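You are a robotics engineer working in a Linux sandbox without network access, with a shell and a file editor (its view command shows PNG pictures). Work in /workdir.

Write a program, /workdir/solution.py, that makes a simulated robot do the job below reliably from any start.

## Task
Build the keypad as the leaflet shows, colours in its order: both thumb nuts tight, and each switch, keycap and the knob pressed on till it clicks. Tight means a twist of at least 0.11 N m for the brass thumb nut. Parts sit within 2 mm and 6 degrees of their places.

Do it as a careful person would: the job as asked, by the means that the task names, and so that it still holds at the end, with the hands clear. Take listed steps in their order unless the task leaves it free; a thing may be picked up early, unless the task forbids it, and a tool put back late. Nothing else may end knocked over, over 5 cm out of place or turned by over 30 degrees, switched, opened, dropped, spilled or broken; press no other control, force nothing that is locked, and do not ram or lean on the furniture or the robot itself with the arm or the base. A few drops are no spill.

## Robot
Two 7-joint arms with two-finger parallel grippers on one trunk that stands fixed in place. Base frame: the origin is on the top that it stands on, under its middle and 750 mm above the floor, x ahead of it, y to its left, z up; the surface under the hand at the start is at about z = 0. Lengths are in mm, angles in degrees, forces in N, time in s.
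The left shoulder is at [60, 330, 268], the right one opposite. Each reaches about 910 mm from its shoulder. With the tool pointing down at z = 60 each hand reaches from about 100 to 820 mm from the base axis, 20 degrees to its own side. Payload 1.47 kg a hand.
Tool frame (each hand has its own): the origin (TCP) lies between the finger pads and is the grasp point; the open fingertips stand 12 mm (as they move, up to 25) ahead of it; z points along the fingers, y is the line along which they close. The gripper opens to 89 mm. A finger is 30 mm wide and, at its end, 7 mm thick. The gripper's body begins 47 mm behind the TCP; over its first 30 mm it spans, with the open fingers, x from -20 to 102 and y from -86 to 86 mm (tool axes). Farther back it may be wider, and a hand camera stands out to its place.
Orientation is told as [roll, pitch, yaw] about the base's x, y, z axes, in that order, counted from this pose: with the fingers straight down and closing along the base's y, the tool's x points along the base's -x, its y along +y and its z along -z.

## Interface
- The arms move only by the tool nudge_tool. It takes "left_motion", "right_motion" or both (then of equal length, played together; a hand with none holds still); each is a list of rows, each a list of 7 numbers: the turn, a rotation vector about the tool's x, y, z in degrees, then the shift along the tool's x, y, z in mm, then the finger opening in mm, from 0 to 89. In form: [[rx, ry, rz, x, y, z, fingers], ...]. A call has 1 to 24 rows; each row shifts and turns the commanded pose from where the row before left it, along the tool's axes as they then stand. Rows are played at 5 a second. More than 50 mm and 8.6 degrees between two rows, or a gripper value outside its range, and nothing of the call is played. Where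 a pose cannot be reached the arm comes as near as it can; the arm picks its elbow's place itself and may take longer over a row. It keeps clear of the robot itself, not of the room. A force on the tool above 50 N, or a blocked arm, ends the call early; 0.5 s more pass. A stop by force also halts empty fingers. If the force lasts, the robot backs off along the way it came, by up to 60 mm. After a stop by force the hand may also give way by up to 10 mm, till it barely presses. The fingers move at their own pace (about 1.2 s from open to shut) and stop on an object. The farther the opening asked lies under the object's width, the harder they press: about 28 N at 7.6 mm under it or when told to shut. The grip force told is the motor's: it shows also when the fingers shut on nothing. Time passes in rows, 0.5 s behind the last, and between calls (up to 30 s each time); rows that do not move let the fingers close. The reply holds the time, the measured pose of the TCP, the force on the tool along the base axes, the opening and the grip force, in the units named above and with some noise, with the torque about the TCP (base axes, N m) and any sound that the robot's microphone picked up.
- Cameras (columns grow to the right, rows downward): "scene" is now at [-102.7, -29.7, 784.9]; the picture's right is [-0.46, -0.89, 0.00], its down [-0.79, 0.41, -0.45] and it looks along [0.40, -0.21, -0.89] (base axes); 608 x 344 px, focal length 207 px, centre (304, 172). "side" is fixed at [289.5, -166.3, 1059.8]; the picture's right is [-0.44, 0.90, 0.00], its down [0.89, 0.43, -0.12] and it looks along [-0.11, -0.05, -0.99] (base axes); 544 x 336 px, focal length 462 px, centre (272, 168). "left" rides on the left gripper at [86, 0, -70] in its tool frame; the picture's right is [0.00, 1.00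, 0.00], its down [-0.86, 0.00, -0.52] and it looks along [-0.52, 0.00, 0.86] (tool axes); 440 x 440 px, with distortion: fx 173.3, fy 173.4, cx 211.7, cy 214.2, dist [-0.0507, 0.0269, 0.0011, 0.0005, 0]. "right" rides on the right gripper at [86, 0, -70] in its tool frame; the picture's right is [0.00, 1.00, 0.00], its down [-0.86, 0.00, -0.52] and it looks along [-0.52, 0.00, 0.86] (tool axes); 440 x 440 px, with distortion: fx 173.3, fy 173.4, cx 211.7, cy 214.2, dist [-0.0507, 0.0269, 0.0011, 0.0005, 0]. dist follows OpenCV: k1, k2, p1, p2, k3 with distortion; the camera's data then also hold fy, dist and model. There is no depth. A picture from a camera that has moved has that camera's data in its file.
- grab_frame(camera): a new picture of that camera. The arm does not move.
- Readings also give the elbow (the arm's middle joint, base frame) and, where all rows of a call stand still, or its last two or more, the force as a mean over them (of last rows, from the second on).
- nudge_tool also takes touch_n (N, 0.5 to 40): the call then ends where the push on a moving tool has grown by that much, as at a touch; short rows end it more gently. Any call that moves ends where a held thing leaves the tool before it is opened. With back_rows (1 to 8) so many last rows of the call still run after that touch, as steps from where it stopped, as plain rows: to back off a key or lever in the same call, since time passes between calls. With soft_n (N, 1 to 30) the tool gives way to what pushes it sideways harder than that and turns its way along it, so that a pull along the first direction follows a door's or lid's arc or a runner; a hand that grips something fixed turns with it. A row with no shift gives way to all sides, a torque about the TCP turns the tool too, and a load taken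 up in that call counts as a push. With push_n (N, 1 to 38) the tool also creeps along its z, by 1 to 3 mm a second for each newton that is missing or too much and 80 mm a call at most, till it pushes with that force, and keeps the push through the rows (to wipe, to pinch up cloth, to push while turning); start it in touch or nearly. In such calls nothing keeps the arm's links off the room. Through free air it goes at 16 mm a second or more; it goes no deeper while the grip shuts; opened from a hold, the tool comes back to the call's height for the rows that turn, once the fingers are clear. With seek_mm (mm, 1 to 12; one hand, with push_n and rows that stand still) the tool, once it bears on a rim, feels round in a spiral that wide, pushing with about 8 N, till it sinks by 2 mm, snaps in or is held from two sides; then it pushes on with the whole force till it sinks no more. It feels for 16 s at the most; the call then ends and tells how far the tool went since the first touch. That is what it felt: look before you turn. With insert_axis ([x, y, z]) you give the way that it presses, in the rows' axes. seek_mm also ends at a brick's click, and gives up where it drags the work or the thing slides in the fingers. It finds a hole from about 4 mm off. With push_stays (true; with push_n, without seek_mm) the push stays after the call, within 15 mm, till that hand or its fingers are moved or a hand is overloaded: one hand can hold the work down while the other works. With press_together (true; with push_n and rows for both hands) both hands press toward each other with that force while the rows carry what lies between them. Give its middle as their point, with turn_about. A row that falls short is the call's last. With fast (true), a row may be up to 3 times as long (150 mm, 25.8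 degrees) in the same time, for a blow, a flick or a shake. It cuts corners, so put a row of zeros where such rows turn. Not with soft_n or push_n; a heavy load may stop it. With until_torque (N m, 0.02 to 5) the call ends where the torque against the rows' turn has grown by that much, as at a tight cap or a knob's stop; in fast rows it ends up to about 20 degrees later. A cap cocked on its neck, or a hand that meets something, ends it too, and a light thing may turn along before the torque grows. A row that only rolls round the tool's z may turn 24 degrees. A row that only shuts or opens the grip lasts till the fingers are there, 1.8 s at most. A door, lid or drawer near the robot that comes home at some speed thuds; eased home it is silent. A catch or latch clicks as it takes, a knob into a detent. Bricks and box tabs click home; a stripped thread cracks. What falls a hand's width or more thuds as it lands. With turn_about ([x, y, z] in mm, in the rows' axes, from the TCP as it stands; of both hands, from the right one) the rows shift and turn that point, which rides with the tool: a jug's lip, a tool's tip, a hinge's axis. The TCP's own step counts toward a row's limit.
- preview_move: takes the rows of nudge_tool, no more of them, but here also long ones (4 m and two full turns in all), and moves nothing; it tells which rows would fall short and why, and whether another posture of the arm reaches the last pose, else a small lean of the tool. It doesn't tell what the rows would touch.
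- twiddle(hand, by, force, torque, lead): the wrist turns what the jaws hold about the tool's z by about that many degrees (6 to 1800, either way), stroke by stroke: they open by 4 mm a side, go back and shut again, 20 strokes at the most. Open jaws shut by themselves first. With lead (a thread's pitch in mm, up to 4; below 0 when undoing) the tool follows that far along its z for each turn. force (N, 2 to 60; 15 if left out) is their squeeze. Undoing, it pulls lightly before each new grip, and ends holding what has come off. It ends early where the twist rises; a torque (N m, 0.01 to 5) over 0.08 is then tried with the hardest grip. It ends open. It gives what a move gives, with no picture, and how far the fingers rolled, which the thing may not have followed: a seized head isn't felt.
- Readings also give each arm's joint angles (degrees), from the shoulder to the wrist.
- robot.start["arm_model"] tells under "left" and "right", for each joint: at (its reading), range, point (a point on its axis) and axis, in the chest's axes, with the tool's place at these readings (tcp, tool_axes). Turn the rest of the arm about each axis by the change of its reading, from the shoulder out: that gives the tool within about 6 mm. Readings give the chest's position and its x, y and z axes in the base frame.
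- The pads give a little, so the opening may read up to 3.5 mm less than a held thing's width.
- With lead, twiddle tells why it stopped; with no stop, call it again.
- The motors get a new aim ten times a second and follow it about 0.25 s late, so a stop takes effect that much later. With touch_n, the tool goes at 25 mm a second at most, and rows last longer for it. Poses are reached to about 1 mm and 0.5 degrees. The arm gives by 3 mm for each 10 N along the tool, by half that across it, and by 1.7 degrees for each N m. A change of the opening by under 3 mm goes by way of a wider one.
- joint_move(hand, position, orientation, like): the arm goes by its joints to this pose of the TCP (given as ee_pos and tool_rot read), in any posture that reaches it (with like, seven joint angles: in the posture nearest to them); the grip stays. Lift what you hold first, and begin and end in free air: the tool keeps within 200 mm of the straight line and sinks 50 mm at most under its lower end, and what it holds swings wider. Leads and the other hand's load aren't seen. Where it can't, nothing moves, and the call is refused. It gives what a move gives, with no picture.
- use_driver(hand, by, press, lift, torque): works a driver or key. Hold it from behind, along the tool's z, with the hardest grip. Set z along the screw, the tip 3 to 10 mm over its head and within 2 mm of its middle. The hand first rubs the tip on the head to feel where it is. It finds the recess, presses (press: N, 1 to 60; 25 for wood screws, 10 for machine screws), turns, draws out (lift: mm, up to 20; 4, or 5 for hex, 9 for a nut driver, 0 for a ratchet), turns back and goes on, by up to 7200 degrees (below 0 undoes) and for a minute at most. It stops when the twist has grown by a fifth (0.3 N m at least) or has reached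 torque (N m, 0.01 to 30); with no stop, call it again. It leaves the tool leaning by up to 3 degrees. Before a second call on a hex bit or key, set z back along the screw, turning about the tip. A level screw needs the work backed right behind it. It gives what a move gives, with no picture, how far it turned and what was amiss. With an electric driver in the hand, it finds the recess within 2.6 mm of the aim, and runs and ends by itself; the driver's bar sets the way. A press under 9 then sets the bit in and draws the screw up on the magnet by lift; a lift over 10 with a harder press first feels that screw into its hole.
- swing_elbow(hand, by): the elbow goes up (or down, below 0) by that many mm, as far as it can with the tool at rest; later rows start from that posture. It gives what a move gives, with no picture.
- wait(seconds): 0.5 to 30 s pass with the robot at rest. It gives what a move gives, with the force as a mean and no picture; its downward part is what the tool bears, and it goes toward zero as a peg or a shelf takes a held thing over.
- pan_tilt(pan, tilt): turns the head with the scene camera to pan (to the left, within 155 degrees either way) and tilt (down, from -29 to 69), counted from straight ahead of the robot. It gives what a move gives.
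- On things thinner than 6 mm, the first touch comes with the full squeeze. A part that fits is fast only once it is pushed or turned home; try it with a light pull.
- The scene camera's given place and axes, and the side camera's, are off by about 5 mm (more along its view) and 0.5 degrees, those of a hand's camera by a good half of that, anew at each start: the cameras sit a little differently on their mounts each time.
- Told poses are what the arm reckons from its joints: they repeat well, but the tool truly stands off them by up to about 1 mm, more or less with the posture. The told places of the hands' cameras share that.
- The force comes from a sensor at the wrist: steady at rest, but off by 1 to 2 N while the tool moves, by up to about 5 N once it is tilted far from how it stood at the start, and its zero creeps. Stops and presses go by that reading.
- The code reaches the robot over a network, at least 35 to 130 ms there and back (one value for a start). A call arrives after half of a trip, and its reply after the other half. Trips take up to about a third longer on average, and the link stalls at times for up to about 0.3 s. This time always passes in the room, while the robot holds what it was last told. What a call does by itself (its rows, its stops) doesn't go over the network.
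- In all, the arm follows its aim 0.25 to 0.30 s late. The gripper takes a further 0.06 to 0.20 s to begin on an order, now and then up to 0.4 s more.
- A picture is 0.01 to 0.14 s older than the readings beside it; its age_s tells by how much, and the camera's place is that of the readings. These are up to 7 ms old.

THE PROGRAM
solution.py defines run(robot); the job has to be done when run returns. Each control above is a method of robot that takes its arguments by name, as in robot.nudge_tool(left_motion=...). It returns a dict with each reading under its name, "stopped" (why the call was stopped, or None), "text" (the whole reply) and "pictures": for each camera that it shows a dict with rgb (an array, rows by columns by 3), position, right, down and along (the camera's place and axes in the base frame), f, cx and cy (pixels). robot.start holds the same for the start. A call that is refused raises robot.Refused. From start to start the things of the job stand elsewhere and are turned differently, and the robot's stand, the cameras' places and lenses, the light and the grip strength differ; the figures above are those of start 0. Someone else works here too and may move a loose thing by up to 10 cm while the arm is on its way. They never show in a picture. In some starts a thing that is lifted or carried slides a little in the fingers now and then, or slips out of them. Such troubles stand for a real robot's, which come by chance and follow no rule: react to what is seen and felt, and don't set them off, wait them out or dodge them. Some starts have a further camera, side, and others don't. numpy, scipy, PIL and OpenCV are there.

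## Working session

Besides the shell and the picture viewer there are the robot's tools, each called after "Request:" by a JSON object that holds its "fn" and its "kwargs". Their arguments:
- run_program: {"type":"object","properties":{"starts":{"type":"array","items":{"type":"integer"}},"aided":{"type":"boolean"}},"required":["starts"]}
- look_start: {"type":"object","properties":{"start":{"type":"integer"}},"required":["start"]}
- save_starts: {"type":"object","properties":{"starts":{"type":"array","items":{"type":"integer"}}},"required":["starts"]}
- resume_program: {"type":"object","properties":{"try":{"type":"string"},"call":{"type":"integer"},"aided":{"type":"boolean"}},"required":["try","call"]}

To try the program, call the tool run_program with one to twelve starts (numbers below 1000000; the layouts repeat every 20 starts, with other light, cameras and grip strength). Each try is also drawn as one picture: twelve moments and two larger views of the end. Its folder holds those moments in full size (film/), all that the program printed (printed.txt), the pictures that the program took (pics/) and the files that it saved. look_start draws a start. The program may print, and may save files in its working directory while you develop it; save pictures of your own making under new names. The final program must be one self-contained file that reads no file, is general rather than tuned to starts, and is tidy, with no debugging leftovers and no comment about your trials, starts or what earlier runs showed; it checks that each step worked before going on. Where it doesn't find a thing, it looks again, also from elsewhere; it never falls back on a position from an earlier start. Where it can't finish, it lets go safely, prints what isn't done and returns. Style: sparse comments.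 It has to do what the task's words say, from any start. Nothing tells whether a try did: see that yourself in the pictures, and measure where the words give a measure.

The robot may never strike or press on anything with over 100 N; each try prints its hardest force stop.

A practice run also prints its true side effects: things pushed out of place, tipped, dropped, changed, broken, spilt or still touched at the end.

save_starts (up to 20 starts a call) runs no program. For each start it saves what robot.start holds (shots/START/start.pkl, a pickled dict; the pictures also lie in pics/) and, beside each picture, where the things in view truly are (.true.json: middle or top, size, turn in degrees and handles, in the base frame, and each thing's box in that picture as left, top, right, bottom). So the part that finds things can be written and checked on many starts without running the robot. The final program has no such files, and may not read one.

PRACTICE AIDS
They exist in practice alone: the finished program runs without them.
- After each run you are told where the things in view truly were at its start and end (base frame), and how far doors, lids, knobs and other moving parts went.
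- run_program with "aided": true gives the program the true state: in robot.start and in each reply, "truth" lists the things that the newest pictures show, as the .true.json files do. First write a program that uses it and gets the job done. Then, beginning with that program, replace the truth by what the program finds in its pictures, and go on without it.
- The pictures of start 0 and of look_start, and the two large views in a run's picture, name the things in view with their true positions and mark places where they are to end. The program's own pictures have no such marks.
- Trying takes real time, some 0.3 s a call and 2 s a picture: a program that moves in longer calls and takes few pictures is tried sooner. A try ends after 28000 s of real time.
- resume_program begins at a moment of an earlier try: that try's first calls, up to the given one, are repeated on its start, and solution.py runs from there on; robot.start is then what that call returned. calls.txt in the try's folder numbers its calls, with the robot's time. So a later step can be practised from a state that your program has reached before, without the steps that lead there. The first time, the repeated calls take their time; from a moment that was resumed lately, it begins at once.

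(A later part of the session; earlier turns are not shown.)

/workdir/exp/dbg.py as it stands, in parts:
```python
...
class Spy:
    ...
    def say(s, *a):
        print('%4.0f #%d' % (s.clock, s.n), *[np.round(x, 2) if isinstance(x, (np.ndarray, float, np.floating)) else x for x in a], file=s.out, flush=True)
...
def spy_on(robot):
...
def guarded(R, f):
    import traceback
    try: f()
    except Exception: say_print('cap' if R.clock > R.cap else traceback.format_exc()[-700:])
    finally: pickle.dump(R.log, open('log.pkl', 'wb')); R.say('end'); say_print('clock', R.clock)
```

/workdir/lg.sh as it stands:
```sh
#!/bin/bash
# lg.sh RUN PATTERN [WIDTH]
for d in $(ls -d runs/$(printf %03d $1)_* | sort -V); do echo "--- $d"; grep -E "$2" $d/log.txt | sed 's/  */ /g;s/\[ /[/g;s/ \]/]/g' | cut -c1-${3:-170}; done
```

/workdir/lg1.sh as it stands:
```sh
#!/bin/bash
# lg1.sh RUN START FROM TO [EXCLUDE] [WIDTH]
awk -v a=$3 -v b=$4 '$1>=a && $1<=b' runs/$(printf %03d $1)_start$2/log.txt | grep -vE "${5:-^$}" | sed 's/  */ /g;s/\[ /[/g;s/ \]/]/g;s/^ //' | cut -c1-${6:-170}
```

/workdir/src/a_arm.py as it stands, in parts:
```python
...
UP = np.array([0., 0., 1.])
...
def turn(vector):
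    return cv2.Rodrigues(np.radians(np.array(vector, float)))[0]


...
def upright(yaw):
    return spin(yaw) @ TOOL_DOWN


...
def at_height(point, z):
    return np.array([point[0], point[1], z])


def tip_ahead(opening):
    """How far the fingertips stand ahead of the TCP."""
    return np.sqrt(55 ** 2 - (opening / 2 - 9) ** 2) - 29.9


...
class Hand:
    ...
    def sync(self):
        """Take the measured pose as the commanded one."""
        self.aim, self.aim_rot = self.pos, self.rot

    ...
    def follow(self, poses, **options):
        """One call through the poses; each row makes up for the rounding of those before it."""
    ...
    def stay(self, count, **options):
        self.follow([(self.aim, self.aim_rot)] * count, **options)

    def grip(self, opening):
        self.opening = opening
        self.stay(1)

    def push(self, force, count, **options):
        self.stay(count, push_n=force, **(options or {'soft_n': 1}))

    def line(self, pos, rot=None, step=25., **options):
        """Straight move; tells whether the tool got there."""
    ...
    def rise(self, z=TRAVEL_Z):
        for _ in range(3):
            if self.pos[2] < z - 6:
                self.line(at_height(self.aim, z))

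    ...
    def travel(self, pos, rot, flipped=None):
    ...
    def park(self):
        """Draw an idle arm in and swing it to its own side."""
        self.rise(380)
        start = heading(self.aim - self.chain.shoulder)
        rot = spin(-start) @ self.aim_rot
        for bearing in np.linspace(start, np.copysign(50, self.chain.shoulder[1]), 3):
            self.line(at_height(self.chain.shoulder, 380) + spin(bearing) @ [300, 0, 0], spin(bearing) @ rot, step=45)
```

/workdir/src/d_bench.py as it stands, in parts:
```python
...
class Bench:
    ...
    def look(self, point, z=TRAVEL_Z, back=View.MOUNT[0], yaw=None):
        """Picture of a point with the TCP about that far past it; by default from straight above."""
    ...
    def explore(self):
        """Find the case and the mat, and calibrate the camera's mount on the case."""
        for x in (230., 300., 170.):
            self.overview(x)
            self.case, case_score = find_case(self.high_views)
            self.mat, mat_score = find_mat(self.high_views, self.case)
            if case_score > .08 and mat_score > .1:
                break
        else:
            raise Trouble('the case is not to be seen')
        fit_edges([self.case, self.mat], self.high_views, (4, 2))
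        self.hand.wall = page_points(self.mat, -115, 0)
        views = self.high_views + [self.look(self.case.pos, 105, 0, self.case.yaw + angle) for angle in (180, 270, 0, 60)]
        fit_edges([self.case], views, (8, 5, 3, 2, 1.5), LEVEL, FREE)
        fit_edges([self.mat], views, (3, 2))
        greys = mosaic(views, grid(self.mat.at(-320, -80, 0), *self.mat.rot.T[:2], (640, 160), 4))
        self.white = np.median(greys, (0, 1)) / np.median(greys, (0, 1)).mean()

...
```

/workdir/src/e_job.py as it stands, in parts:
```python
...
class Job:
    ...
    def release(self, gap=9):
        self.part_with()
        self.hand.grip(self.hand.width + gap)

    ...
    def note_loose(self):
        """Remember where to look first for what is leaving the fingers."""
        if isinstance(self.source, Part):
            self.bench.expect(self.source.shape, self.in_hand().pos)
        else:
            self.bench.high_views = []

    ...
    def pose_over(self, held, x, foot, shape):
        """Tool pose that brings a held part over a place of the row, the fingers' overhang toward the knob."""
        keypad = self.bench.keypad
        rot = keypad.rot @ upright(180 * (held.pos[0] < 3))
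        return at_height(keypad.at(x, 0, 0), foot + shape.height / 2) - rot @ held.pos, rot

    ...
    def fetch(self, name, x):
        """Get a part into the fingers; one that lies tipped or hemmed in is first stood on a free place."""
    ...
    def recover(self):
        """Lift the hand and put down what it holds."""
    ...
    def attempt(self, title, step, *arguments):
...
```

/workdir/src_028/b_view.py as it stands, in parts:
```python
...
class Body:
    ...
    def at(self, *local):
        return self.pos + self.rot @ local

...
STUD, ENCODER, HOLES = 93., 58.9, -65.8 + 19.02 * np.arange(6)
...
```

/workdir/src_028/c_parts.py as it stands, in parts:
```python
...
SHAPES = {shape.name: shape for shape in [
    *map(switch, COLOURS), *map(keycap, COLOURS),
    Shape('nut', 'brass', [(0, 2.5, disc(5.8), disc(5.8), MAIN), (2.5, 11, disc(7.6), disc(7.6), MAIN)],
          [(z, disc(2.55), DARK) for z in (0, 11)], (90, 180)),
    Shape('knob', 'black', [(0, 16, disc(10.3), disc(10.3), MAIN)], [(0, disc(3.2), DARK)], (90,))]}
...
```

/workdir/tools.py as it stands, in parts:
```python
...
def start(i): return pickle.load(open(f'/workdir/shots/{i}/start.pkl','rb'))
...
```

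View /workdir/tmp/a.png

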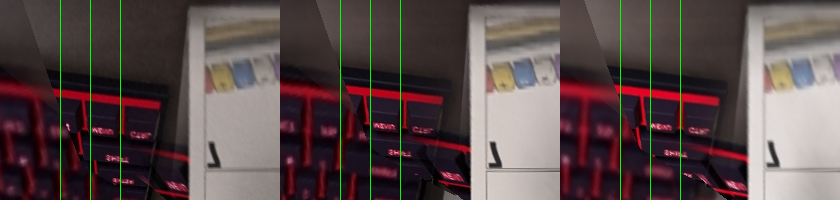

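```bash
cd /workdir && sed -i 's/page_points(self.mat, -115, 0)/page_points(self.mat, -90, 0)/' src/d_bench.py && cat > exp/r8.py <<'E'

def run(robot):
    R, job = spy_on(robot); h = job.hand; b = job.bench; R.cap = 470
    rng = np.random.RandomState(int(robot.start['pictures']['right']['rgb'].sum()) % 100000)
    def log(t): R.say('   x', t, h.pos, R.force, np.array(R.tq), h.width, h.sounds)
    def separate(held, x):
        shape = SHAPES['green keycap']; pos, rot = job.pose_over(held, x, 37.3, shape); top = at_height(pos, 37 + 12 + 4 + tip_ahead(0))
        h.sync(); h.line(top, rot, step=8); h.sounds.clear(); h.push(4, 5); h.stay(3, push_n=7); log('pressed')
        way = np.array([[1., 0, 0], [-1, 0, 0], [0, 1, 0]])[rng.randint(3)]
        for i in range(7):
            h.follow([(h.aim + .7 * way, h.aim_rot)] * 3, push_n=7); log('drag %d %s' % (i, way))
            if h.sounds: break
        popped = bool(h.sounds)
        h.push(1, 4); h.line(h.aim + 8 * UP); h.grip(27); h.sync()
        if not popped: return R.say('RESULT no pop')
        h.line(pos, rot, step=5, touch_n=4); h.grip(0); h.stay(2); h.sounds.clear(); log('gripped')
        def about(v):
            c = at_height(b.keypad.at(x, 0, 0), 33); t = turn(v); return c + t @ (pos - c), t @ rot
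        ways = dict(twist=[about([0, 0, a]) for a in (3, 6, 9, 12)], roll=[about(a * rot[:, 0]) for a in (3, 6, 9, 12)],
                    pitch=[about(a * rot[:, 1]) for a in (4, 8, 12, 16)], side=[(pos + d * rot[:, 1], rot) for d in (1, 2, 3, 4)], lift=[])
        for name in rng.permutation(list(ways)):
            for i, pose in enumerate(ways[name]):
                h.follow([pose] * 2); log('%s %d' % (name, i))
                if h.sounds: break
            if name == 'lift':
                h.line(pos + 12 * UP, step=3); h.line(pos + 4 * UP, step=3); log('lifted'); h.push(6, 8); log('6'); h.push(15, 6); log('15'); h.push(1, 4); h.line(h.aim + 2 * UP); h.sync()
            h.line(pos, rot, step=3)
            if h.sounds: break
        first = list(h.sounds); h.grip(27); h.line(h.aim + 15 * UP, step=10); h.sounds.clear()
        job.press(held, x, shape); R.say('RESULT', name, i, first, 'then', h.sounds)
        h.rise(); b.look(b.keypad.at(x, 0, 0)); R.say('RESULT truth', [(t['name'], t['centre'], t['tilt']) for t in R.T if 'green' in t['name']], b.keypad.at(x, 0, 0))
    def gutter():
        job.fetch('red keycap', HOLES[1]); rot = upright(0); place = b.mat.at(-rng.uniform(115, 170), rng.uniform(100, 108), 0)
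        pos = at_height(place, 17) - rot @ job.held.pos; h.free_to = 400
        h.travel(pos + 55 * UP, rot); h.line(pos, step=8, touch_n=4); job.note_loose(); job.release(); h.rise(); R.say('TEST DROP', place)
        job.attempt('refetch', job.fetch, 'red keycap', HOLES[1]); R.say('RESULT refetched'); job.recover()
    def go():
        Hand(R, 'left').park(); job.attempt('case', b.explore); keep = {}
        press = job.press
        def spy_press(held, *a): keep['held'] = held; return press(held, *a)
        job.press = spy_press
        for step in [('board', job.mount_board), ('plate', job.mount_plate), ('sw', job.snap_on, 'green switch', HOLES[0]), ('cap', job.snap_on, 'green keycap', HOLES[0])]:
            job.attempt(*step)
        separate(keep['held'], HOLES[0]); gutter()
    guarded(R, go)
E
./mk.sh exp/r8.py; python3 fake.py 3 14 2>&1 | cut -c1-250 | tail -4
```

```text
3 441 [] ['fold', 'shift blue switch', 'fold', 'fold'] []
14 434 [] ['fold', 'shift brass nut'] []
```

Request:
{"fn": "run_program", "kwargs": {"starts": [61,64,67,73,79,41,47,53], "aided": true}}

```text
start 61: the program ran to its end; ended at 346 s after 257 calls; force stops 0; side effects: none; picture: runs/031_start61/film.png
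truly, at the start (base frame, mm): circuit board middle [198.0, -146.0, 26.0], turned -90.0 degrees; switch plate middle [199.0, -410.0, 19.0], turned -90.0 degrees; brass thumb nut middle [245.0, -40.0, 12.0], turned -72.0 degrees; brass thumb nut middle [201.0, -565.0, 12.0], turned -90.0 degrees; green key switch middle [279.0, -526.0, 14.0], turned 91.0 degrees; green keycap middle [259.0, -80.0, 12.0], turned -94.0 degrees; red key switch middle [195.0, 35.0, 14.0], turned -45.0 degrees; red keycap middle [259.0, -440.0, 12.0], turned -83.0 degrees; yellow key switch middle [304.0, -472.0, 14.0], turned 100.0 degrees; yellow keycap middle [288.0, 42.0, 12.0], turned -32.0 degrees; blue key switch middle [304.0, -124.0, 14.0], turned -24.0 degrees; blue keycap middle [272.0, -486.0, 12.0], turned -5.0 degrees; white key switch middle [314.0, 5.0, 14.0], turned 45.0 degrees; white keycap middle [309.0, -540.0, 12.0], turned -96.0 degrees; purple key switch middle [235.0, -549.0, 14.0], turned 20.0 degrees; purple keycap middle [304.0, -67.0, 12.0], turned -144.0 degrees
truly, at the end (base frame, mm): circuit board middle [292.0, -284.0, 34.0], turned -90.0 degrees; switch plate middle [292.0, -284.0, 28.0], turned -90.0 degrees; brass thumb nut middle [245.0, -40.0, 12.0], turned -72.0 degrees; brass thumb nut middle [201.0, -565.0, 12.0], turned -90.0 degrees; green key switch middle [292.0, -218.0, 34.0], turned -180.0 degrees; green keycap middle [292.0, -218.0, 44.0], turned -90.0 degrees; red key switch middle [195.0, 35.0, 14.0], turned -45.0 degrees; red keycap middle [220.0, -1.0, 12.0], turned -60.0 degrees; yellow key switch middle [304.0, -472.0, 14.0], turned 100.0 degrees; yellow keycap middle [288.0, 42.0, 12.0], turned -32.0 degrees; blue key switch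 middle [304.0, -124.0, 14.0], turned -24.0 degrees; blue keycap middle [272.0, -486.0, 12.0], turned -5.0 degrees; white key switch middle [314.0, 5.0, 14.0], turned 45.0 degrees; white keycap middle [309.0, -540.0, 12.0], turned -96.0 degrees; purple key switch middle [235.0, -549.0, 14.0], turned 20.0 degrees; purple keycap middle [304.0, -67.0, 12.0], turned -144.0 degrees
clock 346.3

start 64: the program ran to its end; ended at 384 s after 272 calls; force stops 0; side effects: none; picture: runs/031_start64/film.png
truly, at the start (base frame, mm): circuit board middle [191.0, -36.0, 22.0], turned 86.0 degrees; switch plate middle [199.0, -410.0, 19.0], turned -90.0 degrees; brass thumb nut middle [157.0, -1.0, 6.0], turned 6.0 degrees; brass thumb nut middle [201.0, -565.0, 12.0], turned -90.0 degrees; green key switch middle [309.0, -490.0, 14.0], turned -86.0 degrees; green keycap middle [307.0, 30.0, 12.0], turned 42.0 degrees; red key switch middle [271.0, -2.0, 14.0], turned 81.0 degrees; red keycap middle [259.0, -440.0, 12.0], turned -83.0 degrees; yellow key switch middle [259.0, -490.0, 14.0], turned -81.0 degrees; yellow keycap middle [287.0, -65.0, 12.0], turned 51.0 degrees; blue key switch middle [266.0, 65.0, 7.0], turned -8.0 degrees; blue keycap middle [298.0, -445.0, 12.0], turned 118.0 degrees; white key switch middle [322.0, -18.0, 14.0], turned -154.0 degrees; white keycap middle [319.0, -560.0, 12.0], turned -142.0 degrees; purple key switch middle [259.0, -540.0, 14.0], turned -100.0 degrees; purple keycap middle [257.0, -127.0, 12.0], turned 137.0 degrees
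truly, at the end (base frame, mm): circuit board middle [293.0, -284.0, 34.0], turned -90.0 degrees; switch plate middle [292.0, -285.0, 28.0], turned -90.0 degrees; brass thumb nut middle [157.0, -1.0, 6.0], turned 6.0 degrees; brass thumb nut middle [201.0, -565.0, 12.0], turned -90.0 degrees; green key switch middle [292.0, -219.0, 34.0], turned 0.0 degrees; green keycap middle [292.0, -219.0, 44.0], turned 90.0 degrees; red key switch middle [271.0, -2.0, 14.0], turned 81.0 degrees; red keycap middle [240.0, -80.0, 12.0], turned -90.0 degrees; yellow key switch middle [259.0, -490.0, 14.0], turned -81.0 degrees; yellow keycap middle [287.0, -65.0, 12.0], turned 51.0 degrees; blue key switch middle [266.0, 65.0, 7.0], turned -8.0 degrees; blue keycap middle [298.0, -445.0, 12.0], turned 118.0 degrees; white key switch middle [322.0, -18.0, 14.0], turned -154.0 degrees; white keycap middle [319.0, -560.0, 12.0], turned -142.0 degrees; purple key switch middle [259.0, -540.0, 14.0], turned -100.0 degrees; purple keycap middle [257.0, -127.0, 12.0], turned 137.0 degrees
clock 383.9

start 67: the program ran to its end; ended at 397 s after 272 calls; force stops 0; side effects: none; picture: runs/031_start67/film.png
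truly, at the start (base frame, mm): circuit board middle [199.0, -160.0, 26.0], turned -90.0 degrees; switch plate middle [199.0, -410.0, 19.0], turned -90.0 degrees; brass thumb nut middle [313.0, 51.0, 8.0], turned 164.0 degrees; brass thumb nut middle [201.0, -565.0, 12.0], turned -90.0 degrees; green key switch middle [309.0, -522.0, 14.0], turned 131.0 degrees; green keycap middle [194.0, 27.0, 12.0], turned -42.0 degrees; red key switch middle [249.0, 23.0, 14.0], turned 3.0 degrees; red keycap middle [259.0, -440.0, 12.0], turned -83.0 degrees; yellow key switch middle [259.0, -490.0, 14.0], turned -81.0 degrees; yellow keycap middle [309.0, -80.0, 12.0], turned -99.0 degrees; blue key switch middle [304.0, -36.0, 14.0], turned 127.0 degrees; blue keycap middle [309.0, -440.0, 12.0], turned -87.0 degrees; white key switch middle [309.0, -130.0, 14.0], turned -84.0 degrees; white keycap middle [306.0, -555.0, 12.0], turned 2.0 degrees; purple key switch middle [293.0, -480.0, 14.0], turned 27.0 degrees; purple keycap middle [183.0, -18.0, 12.0], turned -142.0 degrees
truly, at the end (base frame, mm): circuit board middle [293.0, -284.0, 34.0], turned -90.0 degrees; switch plate middle [293.0, -285.0, 28.0], turned -90.0 degrees; brass thumb nut middle [313.0, 51.0, 8.0], turned 165.0 degrees; brass thumb nut middle [201.0, -565.0, 12.0], turned -90.0 degrees; green key switch middle [293.0, -219.0, 34.0], turned -89.0 degrees; green keycap middle [293.0, -219.0, 43.0], turned -179.0 degrees; red key switch middle [249.0, 23.0, 14.0], turned 3.0 degrees; red keycap middle [240.0, -60.0, 12.0], turned -90.0 degrees; yellow key switch middle [259.0, -490.0, 14.0], turned -81.0 degrees; yellow keycap middle [309.0, -80.0, 12.0], turned -99.0 degrees; blue key switch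 middle [304.0, -36.0, 14.0], turned 127.0 degrees; blue keycap middle [309.0, -440.0, 12.0], turned -87.0 degrees; white key switch middle [309.0, -130.0, 14.0], turned -84.0 degrees; white keycap middle [306.0, -555.0, 12.0], turned 2.0 degrees; purple key switch middle [293.0, -480.0, 14.0], turned 27.0 degrees; purple keycap middle [183.0, -18.0, 12.0], turned -142.0 degrees
clock 397.0

start 73: the program ran to its end; ended at 470 s after 333 calls; force stops 0; side effects: none; picture: runs/031_start73/film.png
truly, at the start (base frame, mm): circuit board middle [199.0, -60.0, 26.0], turned -90.0 degrees; switch plate middle [199.0, -310.0, 19.0], turned -90.0 degrees; brass thumb nut middle [308.0, 52.0, 12.0], turned -59.0 degrees; brass thumb nut middle [196.0, -440.0, 12.0], turned 71.0 degrees; green key switch middle [309.0, -390.0, 14.0], turned -86.0 degrees; green keycap middle [167.0, 95.0, 12.0], turned -43.0 degrees; red key switch middle [168.0, 133.0, 14.0], turned -55.0 degrees; red keycap middle [255.0, -353.0, 12.0], turned -3.0 degrees; yellow key switch middle [259.0, -390.0, 14.0], turned -81.0 degrees; yellow keycap middle [289.0, 8.0, 12.0], turned -42.0 degrees; blue key switch middle [259.0, -30.0, 14.0], turned -93.0 degrees; blue keycap middle [309.0, -340.0, 12.0], turned -87.0 degrees; white key switch middle [212.0, 76.0, 14.0], turned -141.0 degrees; white keycap middle [309.0, -440.0, 12.0], turned -96.0 degrees; purple key switch middle [259.0, -440.0, 14.0], turned -100.0 degrees; purple keycap middle [256.0, 135.0, 12.0], turned -95.0 degrees
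truly, at the end (base frame, mm): circuit board middle [294.0, -185.0, 34.0], turned -90.0 degrees; switch plate middle [293.0, -184.0, 28.0], turned -90.0 degrees; brass thumb nut middle [308.0, 52.0, 12.0], turned -59.0 degrees; brass thumb nut middle [196.0, -440.0, 12.0], turned 71.0 degrees; green key switch middle [293.0, -118.0, 34.0], turned 0.0 degrees; green keycap middle [293.0, -118.0, 44.0], turned -90.0 degrees; red key switch middle [168.0, 133.0, 14.0], turned -55.0 degrees; red keycap middle [220.0, -60.0, 12.0], turned -56.0 degrees; yellow key switch middle [259.0, -390.0, 14.0], turned -81.0 degrees; yellow keycap middle [289.0, 8.0, 12.0], turned -42.0 degrees; blue key switch middle [259.0, -30.0, 14.0], turned -93.0 degrees; blue keycap middle [309.0, -340.0, 12.0], turned -87.0 degrees; white key switch middle [212.0, 76.0, 14.0], turned -141.0 degrees; white keycap middle [309.0, -440.0, 12.0], turned -96.0 degrees; purple key switch middle [259.0, -440.0, 14.0], turned -100.0 degrees; purple keycap middle [256.0, 135.0, 12.0], turned -95.0 degrees
cap
clock 470.2

start 79: the program ran to its end; ended at 470 s after 347 calls; force stops 0; side effects: none; picture: runs/031_start79/film.png
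truly, at the start (base frame, mm): circuit board middle [176.0, -73.0, 16.0], turned 5.0 degrees; switch plate middle [199.0, -410.0, 19.0], turned -90.0 degrees; brass thumb nut middle [319.0, 39.0, 12.0], turned -116.0 degrees; brass thumb nut middle [176.0, -556.0, 12.0], turned 19.0 degrees; green key switch middle [309.0, -490.0, 14.0], turned -86.0 degrees; green keycap middle [243.0, 42.0, 12.0], turned -20.0 degrees; red key switch middle [316.0, -70.0, 14.0], turned -31.0 degrees; red keycap middle [242.0, -421.0, 12.0], turned 6.0 degrees; yellow key switch middle [273.0, -481.0, 14.0], turned 118.0 degrees; yellow keycap middle [191.0, 29.0, 12.0], turned 45.0 degrees; blue key switch middle [216.0, -158.0, 14.0], turned -141.0 degrees; blue keycap middle [309.0, -440.0, 12.0], turned -87.0 degrees; white key switch middle [325.0, -115.0, 14.0], turned -105.0 degrees; white keycap middle [309.0, -540.0, 12.0], turned -96.0 degrees; purple key switch middle [227.0, -563.0, 14.0], turned -108.0 degrees; purple keycap middle [261.0, 0.0, 12.0], turned -40.0 degrees
truly, at the end (base frame, mm): circuit board middle [293.0, -285.0, 34.0], turned -90.0 degrees; switch plate middle [292.0, -284.0, 28.0], turned -90.0 degrees; brass thumb nut middle [319.0, 39.0, 12.0], turned -116.0 degrees; brass thumb nut middle [176.0, -556.0, 12.0], turned 19.0 degrees; green key switch middle [292.0, -218.0, 34.0], turned -90.0 degrees; green keycap middle [292.0, -218.0, 44.0], turned -90.0 degrees; red key switch middle [316.0, -70.0, 14.0], turned -31.0 degrees; red keycap middle [344.0, -154.0, 11.0], turned 2.0 degrees; yellow key switch middle [273.0, -481.0, 14.0], turned 118.0 degrees; yellow keycap middle [191.0, 29.0, 12.0], turned 45.0 degrees; blue key switch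 middle [216.0, -157.0, 14.0], turned -141.0 degrees; blue keycap middle [309.0, -440.0, 12.0], turned -87.0 degrees; white key switch middle [325.0, -115.0, 14.0], turned -105.0 degrees; white keycap middle [309.0, -540.0, 12.0], turned -96.0 degrees; purple key switch middle [227.0, -563.0, 14.0], turned -108.0 degrees; purple keycap middle [261.0, 0.0, 12.0], turned -40.0 degrees
cap
clock 470.3

start 41: the program ran to its end; ended at 354 s after 254 calls; force stops 0; side effects: none; picture: runs/031_start41/film.png
truly, at the start (base frame, mm): circuit board middle [198.0, -146.0, 26.0], turned -90.0 degrees; switch plate middle [199.0, -410.0, 19.0], turned -90.0 degrees; brass thumb nut middle [245.0, -40.0, 12.0], turned -72.0 degrees; brass thumb nut middle [201.0, -565.0, 12.0], turned -90.0 degrees; green key switch middle [279.0, -526.0, 14.0], turned 91.0 degrees; green keycap middle [259.0, -80.0, 12.0], turned -94.0 degrees; red key switch middle [195.0, 35.0, 14.0], turned -44.0 degrees; red keycap middle [259.0, -440.0, 12.0], turned -83.0 degrees; yellow key switch middle [304.0, -472.0, 14.0], turned 100.0 degrees; yellow keycap middle [288.0, 42.0, 12.0], turned -31.0 degrees; blue key switch middle [304.0, -124.0, 14.0], turned -24.0 degrees; blue keycap middle [272.0, -486.0, 12.0], turned -5.0 degrees; white key switch middle [314.0, 5.0, 14.0], turned 45.0 degrees; white keycap middle [309.0, -540.0, 12.0], turned -96.0 degrees; purple key switch middle [235.0, -549.0, 14.0], turned 20.0 degrees; purple keycap middle [304.0, -67.0, 12.0], turned -144.0 degrees
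truly, at the end (base frame, mm): circuit board middle [293.0, -285.0, 34.0], turned -90.0 degrees; switch plate middle [293.0, -284.0, 28.0], turned -90.0 degrees; brass thumb nut middle [245.0, -40.0, 12.0], turned -72.0 degrees; brass thumb nut middle [201.0, -565.0, 12.0], turned -90.0 degrees; green key switch middle [293.0, -218.0, 34.0], turned -180.0 degrees; green keycap middle [293.0, -218.0, 44.0], turned -90.0 degrees; red key switch middle [195.0, 35.0, 14.0], turned -44.0 degrees; red keycap middle [241.0, 0.0, 12.0], turned -60.0 degrees; yellow key switch middle [304.0, -472.0, 14.0], turned 100.0 degrees; yellow keycap middle [288.0, 42.0, 12.0], turned -31.0 degrees; blue key switch middle [304.0, -124.0, 14.0], turned -24.0 degrees; blue keycap middle [272.0, -486.0, 12.0], turned -5.0 degrees; white key switch middle [314.0, 5.0, 14.0], turned 45.0 degrees; white keycap middle [309.0, -540.0, 12.0], turned -96.0 degrees; purple key switch middle [235.0, -549.0, 14.0], turned 20.0 degrees; purple keycap middle [304.0, -67.0, 12.0], turned -144.0 degrees
clock 353.8

start 47: the program ran to its end; ended at 471 s after 304 calls; force stops 0; side effects: none; picture: runs/031_start47/film.png
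truly, at the start (base frame, mm): circuit board middle [199.0, -160.0, 26.0], turned -90.0 degrees; switch plate middle [199.0, -410.0, 19.0], turned -90.0 degrees; brass thumb nut middle [313.0, 51.0, 8.0], turned 164.0 degrees; brass thumb nut middle [201.0, -565.0, 12.0], turned -90.0 degrees; green key switch middle [309.0, -522.0, 14.0], turned 131.0 degrees; green keycap middle [194.0, 27.0, 12.0], turned -42.0 degrees; red key switch middle [249.0, 23.0, 14.0], turned 3.0 degrees; red keycap middle [259.0, -440.0, 12.0], turned -83.0 degrees; yellow key switch middle [259.0, -490.0, 14.0], turned -81.0 degrees; yellow keycap middle [309.0, -80.0, 12.0], turned -99.0 degrees; blue key switch middle [304.0, -36.0, 14.0], turned 127.0 degrees; blue keycap middle [309.0, -440.0, 12.0], turned -87.0 degrees; white key switch middle [309.0, -130.0, 14.0], turned -84.0 degrees; white keycap middle [306.0, -555.0, 12.0], turned 2.0 degrees; purple key switch middle [293.0, -480.0, 14.0], turned 27.0 degrees; purple keycap middle [183.0, -18.0, 12.0], turned -142.0 degrees
truly, at the end (base frame, mm): circuit board middle [293.0, -285.0, 34.0], turned -90.0 degrees; switch plate middle [303.0, -167.0, 26.0], turned -50.0 degrees; brass thumb nut middle [312.0, 51.0, 8.0], turned 165.0 degrees; brass thumb nut middle [201.0, -565.0, 12.0], turned -90.0 degrees; green key switch middle [261.0, -115.0, 25.0], turned -50.0 degrees; green keycap middle [194.0, 27.0, 12.0], turned -42.0 degrees; red key switch middle [249.0, 23.0, 14.0], turned 3.0 degrees; red keycap middle [259.0, -440.0, 12.0], turned -83.0 degrees; yellow key switch middle [259.0, -490.0, 14.0], turned -81.0 degrees; yellow keycap middle [309.0, -80.0, 12.0], turned -99.0 degrees; blue key switch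 middle [304.0, -36.0, 14.0], turned 127.0 degrees; blue keycap middle [309.0, -440.0, 12.0], turned -87.0 degrees; white key switch middle [309.0, -130.0, 14.0], turned -84.0 degrees; white keycap middle [306.0, -555.0, 12.0], turned 2.0 degrees; purple key switch middle [293.0, -480.0, 14.0], turned 27.0 degrees; purple keycap middle [183.0, -18.0, 12.0], turned -142.0 degrees
cap
clock 471.0

start 53: the program ran to its end; ended at 371 s after 287 calls; force stops 0; side effects: none; picture: runs/031_start53/film.png
truly, at the start (base frame, mm): circuit board middle [199.0, -60.0, 26.0], turned -90.0 degrees; switch plate middle [199.0, -310.0, 19.0], turned -90.0 degrees; brass thumb nut middle [308.0, 52.0, 12.0], turned -59.0 degrees; brass thumb nut middle [196.0, -440.0, 12.0], turned 71.0 degrees; green key switch middle [309.0, -390.0, 14.0], turned -86.0 degrees; green keycap middle [167.0, 95.0, 12.0], turned -43.0 degrees; red key switch middle [168.0, 133.0, 14.0], turned -55.0 degrees; red keycap middle [255.0, -353.0, 12.0], turned -3.0 degrees; yellow key switch middle [259.0, -390.0, 14.0], turned -81.0 degrees; yellow keycap middle [289.0, 8.0, 12.0], turned -42.0 degrees; blue key switch middle [259.0, -30.0, 14.0], turned -93.0 degrees; blue keycap middle [309.0, -340.0, 12.0], turned -87.0 degrees; white key switch middle [212.0, 76.0, 14.0], turned -141.0 degrees; white keycap middle [309.0, -440.0, 12.0], turned -96.0 degrees; purple key switch middle [259.0, -440.0, 14.0], turned -100.0 degrees; purple keycap middle [256.0, 135.0, 12.0], turned -95.0 degrees
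truly, at the end (base frame, mm): circuit board middle [293.0, -185.0, 34.0], turned -90.0 degrees; switch plate middle [292.0, -185.0, 28.0], turned -90.0 degrees; brass thumb nut middle [308.0, 52.0, 12.0], turned -59.0 degrees; brass thumb nut middle [196.0, -440.0, 12.0], turned 71.0 degrees; green key switch middle [292.0, -118.0, 34.0], turned 0.0 degrees; green keycap middle [292.0, -118.0, 43.0], turned -90.0 degrees; red key switch middle [168.0, 133.0, 14.0], turned -55.0 degrees; red keycap middle [221.0, -59.0, 12.0], turned -90.0 degrees; yellow key switch middle [259.0, -390.0, 14.0], turned -81.0 degrees; yellow keycap middle [289.0, 8.0, 12.0], turned -42.0 degrees; blue key switch middle [259.0, -30.0, 14.0], turned -93.0 degrees; blue keycap middle [309.0, -340.0, 12.0], turned -87.0 degrees; white key switch middle [212.0, 76.0, 14.0], turned -141.0 degrees; white keycap middle [309.0, -440.0, 12.0], turned -96.0 degrees; purple key switch middle [185.0, -485.0, 14.0], turned -97.0 degrees; purple keycap middle [256.0, 135.0, 12.0], turned -95.0 degrees
clock 371.2
```

```bash
cd /workdir; ./lg.sh 31 'RESULT [a-z]+ [0-9]|RESULT no|TROUBLE|TEST|RESULT ref| x .*(pop|snap)' 130 | grep -v "^--- runs/031_start47" | cut -c1-130 | awk '{print}' | head -90
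```

```text
--- runs/031_start41
 210 #146 TROUBLE cap: it has moved
 280 #198 RESULT no pop
 302 #213 TEST DROP [355.61 -123.11 6.]
 342 #246 RESULT refetched
 214 #143 TROUBLE sw: it slipped in the fingers
--- runs/031_start53
 243 #182 x drag 3 [-1. 0. 0.] [291.5 -125.7 73.7] [2.1 -0.7 4.9] [-0.03 -0.07 -0.01] 0.0 ['pop']
 298 #228 RESULT side 3 [] then []
 323 #246 TEST DROP [352.28 -53.23 6.]
 360 #277 RESULT refetched
--- runs/031_start61
 245 #174 x drag 6 [0. 1. 0.] [292.8 -221.4 73.4] [0.1 -3.3 7.6] [-0.04 -0.02 0.] 0.0 ['pop']
 260 #187 x twist 1 [292.1 -225.3 67.] [-0.2 -0.1 -0.1] [0. -0.04 -0.01] 17.1 ['pop']
 270 #196 RESULT twist 1 ['pop'] then ['snap', 'snap']
 296 #214 TEST DROP [351.63 -125.35 6.]
 337 #249 RESULT refetched
--- runs/031_start64
 263 #178 x drag 4 [-1. 0. 0.] [290.9 -225.3 73.5] [2.2 -0.7 6.4] [0.02 -0.09 -0.02] 0.0 ['pop']
 300 #209 x twist 2 [292.6 -225.5 68.] [0.4 0.1 0.9] [0. 0.03 -0.01] 17.6 ['pop']
 312 #218 RESULT twist 2 ['pop', 'snap'] then ['snap']
 338 #236 TEST DROP [351.8 -136.39 6.]
 372 #264 RESULT refetched
--- runs/031_start67
 262 #172 x drag 4 [1. 0. 0.] [295.7 -225.4 73.4] [-1.2 -0.7 6.2] [0.11 0.12 0.01] 0.0 ['pop']
 321 #218 RESULT twist 3 [] then []
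 347 #236 TEST DROP [355.76 -133.33 6.]
 385 #264 RESULT refetched
--- runs/031_start73
 247 #192 RESULT no pop
 268 #207 TEST DROP [357.45 -59.77 6.]
--- runs/031_start79
 73 #55 TROUBLE board: it does not lie flat on the case
 117 #83 TROUBLE board: it lay badly and is first put in front of the case
 162 #117 TROUBLE board: the fingers did not get it
 399 #288 x drag 3 [1. 0. 0.] [294.8 -224.7 73.4] [-2.5 -0.7 6.6] [0.03 0.02 0.01] 0.0 ['pop']
 435 #318 x twist 1 [292.5 -225. 66.7] [-0.2 -0.4 -0.1] [0.05 -0.03 0.] 17.8 ['pop']
 446 #327 RESULT twist 1 ['pop'] then ['snap', 'snap']
```

```bash
cd /workdir && for s in 61 53 67; do echo "-- $s"; grep -E " x (gripped|twist|roll|pitch|side|lifted|6|15)" runs/031_start$s/log.txt | sed 's/  */ /g;s/\[ /[/g;s/ \]/]/g' | cut -d' ' -f5- | cut -c1-100 | head -22; done; grep -h " x twist" runs/031_start{64,79}/log.txt | sed 's/  */ /g;s/\[ /[/g;s/ \]/]/g' | cut -d' ' -f5- | cut -c1-100;  ./lg1.sh 31 73 268 470 'glide|REFUSED' 140 | head -20; ./lg1.sh 31 47 205 260 'glide|REFUSED|search' 140 | head -12; ./lg1.sh 31 79 40 120 'glide|REFUSED|search' 170
```

```text
-- 61
gripped [291.9 -225.1 67.] [0.3 0.2 -0.2] [-0.06 -0.02 -0.01] 17.1 []
side 0 [291.5 -225.3 67.1] [2. 0.3 0.1] [-0.01 -0.08 -0.02] 17.1 []
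side 1 [291.3 -225. 67.] [3.3 -0.3 0.1] [-0.04 -0.13 -0.03] 17.1 []
side 2 [291. -225.3 67.3] [4.7 -0.1 -0.2] [-0.03 -0.18 -0.03] 17.1 []
side 3 [290.6 -225.1 68.] [5.8 -0.1 2.3] [0. -0.19 -0.04] 17.1 []
twist 0 [292.2 -225.4 67.1] [0. 0.2 0.] [-0.03 -0.04 -0.02] 17.1 []
twist 1 [292.1 -225.3 67.] [-0.2 -0.1 -0.1] [0. -0.04 -0.01] 17.1 ['pop']
-- 53
gripped [292.7 -126. 65.6] [-0.1 0.2 0.3] [-0.03 -0.02 0.] 17.7 []
lifted [292.9 -125.7 70.1] [0. 0.2 0.1] [-0.03 0. 0.01] 17.7 []
6 [293.5 -125.7 65.4] [-0.6 -0.2 5.6] [-0.02 0. 0.] 17.7 []
15 [293.6 -125.5 65.] [-0.2 -1.1 14.2] [0.03 0. 0.] 17.7 []
pitch 0 [292.2 -122.8 66.7] [-0.3 -0.7 3.1] [-0.03 0.01 0.] 17.7 []
pitch 1 [292.4 -120.5 66.9] [-0.3 0.2 3.5] [0. 0.01 0.01] 17.7 []
pitch 2 [292.5 -118.2 67.4] [-0.2 0.4 3.9] [-0.01 -0.01 0.01] 17.7 []
pitch 3 [292.7 -115.8 67.9] [-0.6 0.2 5.8] [0.02 0.01 0.01] 17.7 []
roll 0 [290.9 -125.4 65.9] [-0.5 0. 1.] [-0.06 0.02 0.01] 17.7 []
roll 1 [289.3 -125.3 66.4] [0.3 -0.6 1.5] [-0.06 -0.02 -0.01] 17.7 []
roll 2 [287.4 -125.4 65.9] [0.1 -0.6 3.9] [-0.02 0.01 -0.01] 17.7 []
roll 3 [285.8 -125.4 66.] [0.1 -0.4 3.9] [-0.04 0. -0.02] 17.7 []
twist 0 [292.6 -125.3 65.9] [0.5 0.3 0.2] [-0.05 -0.03 -0.01] 17.7 []
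twist 1 [292.8 -125.3 65.7] [1.2 0.3 0.2] [-0.04 -0.03 -0.05] 17.7 []
twist 2 [293.2 -125.2 65.7] [1.8 0.4 0.2] [-0.03 -0.08 -0.08] 17.7 []
twist 3 [293.9 -125.2 65.9] [0.4 0.5 0.4] [-0.02 -0.05 -0.15] 17.7 []
side 0 [291.9 -125.1 65.8] [1.2 0. 0.2] [-0.05 -0.04 -0.01] 17.7 []
side 1 [291.6 -125.5 65.9] [2.5 0.6 0.1] [-0.04 -0.1 -0.02] 17.7 []
side 2 [291.2 -125.4 66.6] [4.6 0.1 1.4] [-0.02 -0.21 -0.03] 17.7 []
side 3 [291.1 -125.3 66.8] [5. 0. 1.8] [-0.04 -0.18 -0.03] 17.7 []
-- 67
gripped [292.9 -225.9 66.6] [0.3 -0.3 -0.1] [0.05 0.01 -0.01] 17.7 []
pitch 0 [292.2 -223.2 67.7] [0.1 -0.6 1.5] [0.1 0.03 -0.02] 17.7 []
pitch 1 [292.5 -221.3 68.] [-0.4 -0.6 2.6] [0.11 0.05 -0.01] 17.7 []
pitch 2 [292.3 -218.3 68.5] [0.6 -0.9 3.9] [0.1 0.09 -0.03] 17.7 []
pitch 3 [292.8 -216. 68.5] [-0.5 -0.3 4.6] [0.14 0.06 -0.02] 17.7 []
lifted [292.4 -225.3 70.6] [0.5 -0.3 0.] [0.04 0.07 0.] 17.7 []
6 [293. -225.6 66.2] [-0.8 -0.8 7.] [0.09 0.07 0.] 17.7 []
15 [293.1 -225.3 65.8] [-0.6 -0.8 14.] [0.14 0.05 -0.01] 17.7 []
side 0 [292.4 -225.4 67.2] [0.2 -1.4 2.3] [0.01 0.05 -0.01] 17.7 []
side 1 [291.8 -225.2 67.2] [1.5 -0.5 2.6] [0.05 -0.03 -0.02] 17.7 []
side 2 [291.3 -225.2 67.3] [3.8 -1.2 2.5] [0.05 -0.11 -0.04] 17.7 []
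side 3 [291.1 -225.2 67.7] [4.5 -0.9 0.8] [0.03 -0.13 -0.05] 17.7 []
roll 0 [290.8 -225.1 67.] [-0.7 -0.3 2.8] [0.03 0.07 -0.01] 17.7 []
roll 1 [289.4 -224.9 67.2] [0.1 -0.4 2.9] [0.07 0.07 -0.01] 17.7 []
roll 2 [287.8 -225.3 67.4] [-0.3 -0.6 3.7] [0.01 0.07 -0.01] 17.7 []
roll 3 [286. -225.7 67.3] [0.1 -0.4 3.4] [0.06 0.04 0.] 17.7 []
twist 0 [293.2 -225. 67.4] [0.9 -0.5 2.6] [0.06 0.03 -0.03] 17.7 []
twist 1 [293.5 -225. 67.4] [0.7 -0.5 2.7] [0.06 0.03 -0.05] 17.7 []
twist 2 [293.5 -225. 67.7] [0.2 -0.4 1.] [0.02 0.03 -0.08] 17.7 []
twist 3 [293.9 -225.2 67.5] [0. -0.3 2.5] [0.04 0.05 -0.16] 17.7 []
twist 0 [292.2 -225.8 67.7] [0.2 -0.4 2.9] [0.01 -0.07 -0.02] 17.6 []
twist 1 [292.7 -225.5 67.9] [0.5 -0.3 3.7] [0. 0.01 -0.05] 17.6 []
twist 2 [292.6 -225.5 68.] [0.4 0.1 0.9] [0. 0.03 -0.01] 17.6 ['pop']
twist 0 [292.4 -225. 66.7] [0.3 -0.7 0.7] [-0.02 0.02 -0.01] 17.8 []
twist 1 [292.5 -225. 66.7] [-0.2 -0.4 -0.1] [0.05 -0.03 0.] 17.8 ['pop']
268 #207 TEST DROP [357.45 -59.77 6.]
268 #207 == refetch
287 #227 inspect 14.79 red keycap 3 None [357.27 -59.53 11.]
305 #231 search 1.23 [357.27 -59.53 11.] 130 130 68 red switch 0.81 167 132, brass nut 0.84 196 -440, black knob 0.16 199 -266, wooden block
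311 #234 inspect 0.44 red keycap 1 None [265. -346. 11.]
332 #247 fold False
337 #251 inspect 11.14 red switch 3 red switch [167.85 133.39 13.03] tilt 0 m 0.83 e 0.43 err [-0.15 0.39 -0.97] -0.2 0
387 #280 fold True
424 #307 search 18.49 [251. -185.64 6.] 600 130 120 94 white switch 0.06 40 273, white switch -0.02 56 -485, white keycap 0.14 60 -2, white 
442 #309 inspect 0.35 red keycap 1 red keycap [350.27 -67.44 6.] tilt 0 m 0.87 e 0.92 err [0.27 0.56 0.] 0.2 0
442 #309 plan 0.47 [-15. 0. 23.92] open 31 direct False flip True yaw 0.0
448 #312 confirm True red keycap [350.23 -67.49 6.] tilt 0 m 0.82 e 0.92 err [0.23 0.51 0.] -0.0 0
453 #316 took 17.3
453 #316 set down
458 #319 release [216.1 -62.4 40.2] [-0.4 -0.3 -0.3] [220.22 -59.97 12.19] 0.14
463 #324 inspect 0.24 red keycap 1 red keycap [219.89 -60.11 12.] tilt 0 m 0.9 e 0.4 err [-0.11 -0.11 0.] 0.2 0
463 #324 plan 0.14 [-6. 0. 23.1] open 29.0 direct True flip True yaw -145.78
469 #327 confirm True red keycap [219.89 -60.11 12.] tilt 0 m 0.88 e 0.4 err [-0.11 -0.11 0.] 0.2 0
470 #328 end
209 #141 slide 0.0 0.09
209 #141 keypad [292.68 -284.27 30.6] -89.86 0.95 True
211 #142 hold err [1.25 0.12 0.52] 3
214 #143 * nudge_tool {'push_n': 6, 'soft_n': 1} [293.4, -224.3, 61.5] [1.2, 0.2, 5.8] heard: snap
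214 #143 TROUBLE sw: it slipped in the fingers
214 #143 recover 3.9 [293.4 -224.3 61.5]
216 #145 set down
221 #146 * joint_move {} [264.8, -122.8, 94.0] [-0.6, 0.3, -0.8] heard: pop
225 #148 * nudge_tool {'touch_n': 3} [266.0, -122.7, 52.5] [-0.4, 0.1, 1.7] stopped in row 2 : touch
225 #148 release [266. -122.7 52.5] [-0.4 0.1 1.7] [260.61 -119.62 27.41] 0.14
233 #154 inspect 0.22 green switch 1 green keycap [260.24 -114.87 12.] tilt 0 m 0.74 e 0.36 err [66.24 -141.87 0.] -10.2 0
257 #168 inspect 0.24 green switch 1 green keycap [259.58 -115.18 12.] tilt 0 m 0.61 e 0.22 err [65.58 -142.18 0.] -10.2 0
42 #32 sight [293.12 -284.65 23.44] -90.09 0.95 False
48 #35 refit True [176.03 -73.1 8.02] 4.4 0.09 0.86 ([176.0, -73.0, 16.0], 5.0, 0)
54 #39 took 11.5
56 #41 in hand [-0.16 0.22 0.55] [0. 0.29 -0.37] 0.94 [294.19 -284.1 65.64] ([294.0, -284.0, 73.0], -90.0, 0)
59 #43 * nudge_tool {'touch_n': 3} [294.4, -343.3, 68.1] [-0.4, -0.7, 0.2] stopped in row 5 : touch
62 #45 * nudge_tool {'touch_n': 3} [292.9, -343.4, 67.4] [-0.4, -0.7, -0.7] stopped in row 5 : touch
66 #47 * nudge_tool {'touch_n': 3} [292.4, -344.4, 55.8] [-0.6, 0.0, 1.0] stopped in row 11 : touch
66 #47 release [292.4 -344.4 55.8] [-0.6 0. 1.] [292.03 -285.3 29.84] 0.22
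73 #55 measure 0.23 [291.88 -285.16 34.39] -89.72 4.48 [0.84] ([292.0, -286.0, 43.0], -90.0, 5)
73 #55 TROUBLE board: it does not lie flat on the case
93 #73 measure 0.62 [291.79 -285.26 34.] -89.56 4.83 [0.45 0.83 0.45 0.83] ([292.0, -286.0, 43.0], -90.0, 5)
93 #73 plan 0.17 [58.9 0.04 26.22] open 26 direct True flip True yaw -89.56
107 #77 fold True
112 #79 refit True [291.8 -285.19 34.07] -89.59 5.18 0.81 ([292.0, -286.0, 43.0], -90.0, 5)
117 #83 took 11.5
117 #83 TROUBLE board: it lay badly and is first put in front of the case
117 #83 recover 11.5 [291.7 -346.2 105.5]
118 #84 set down
```

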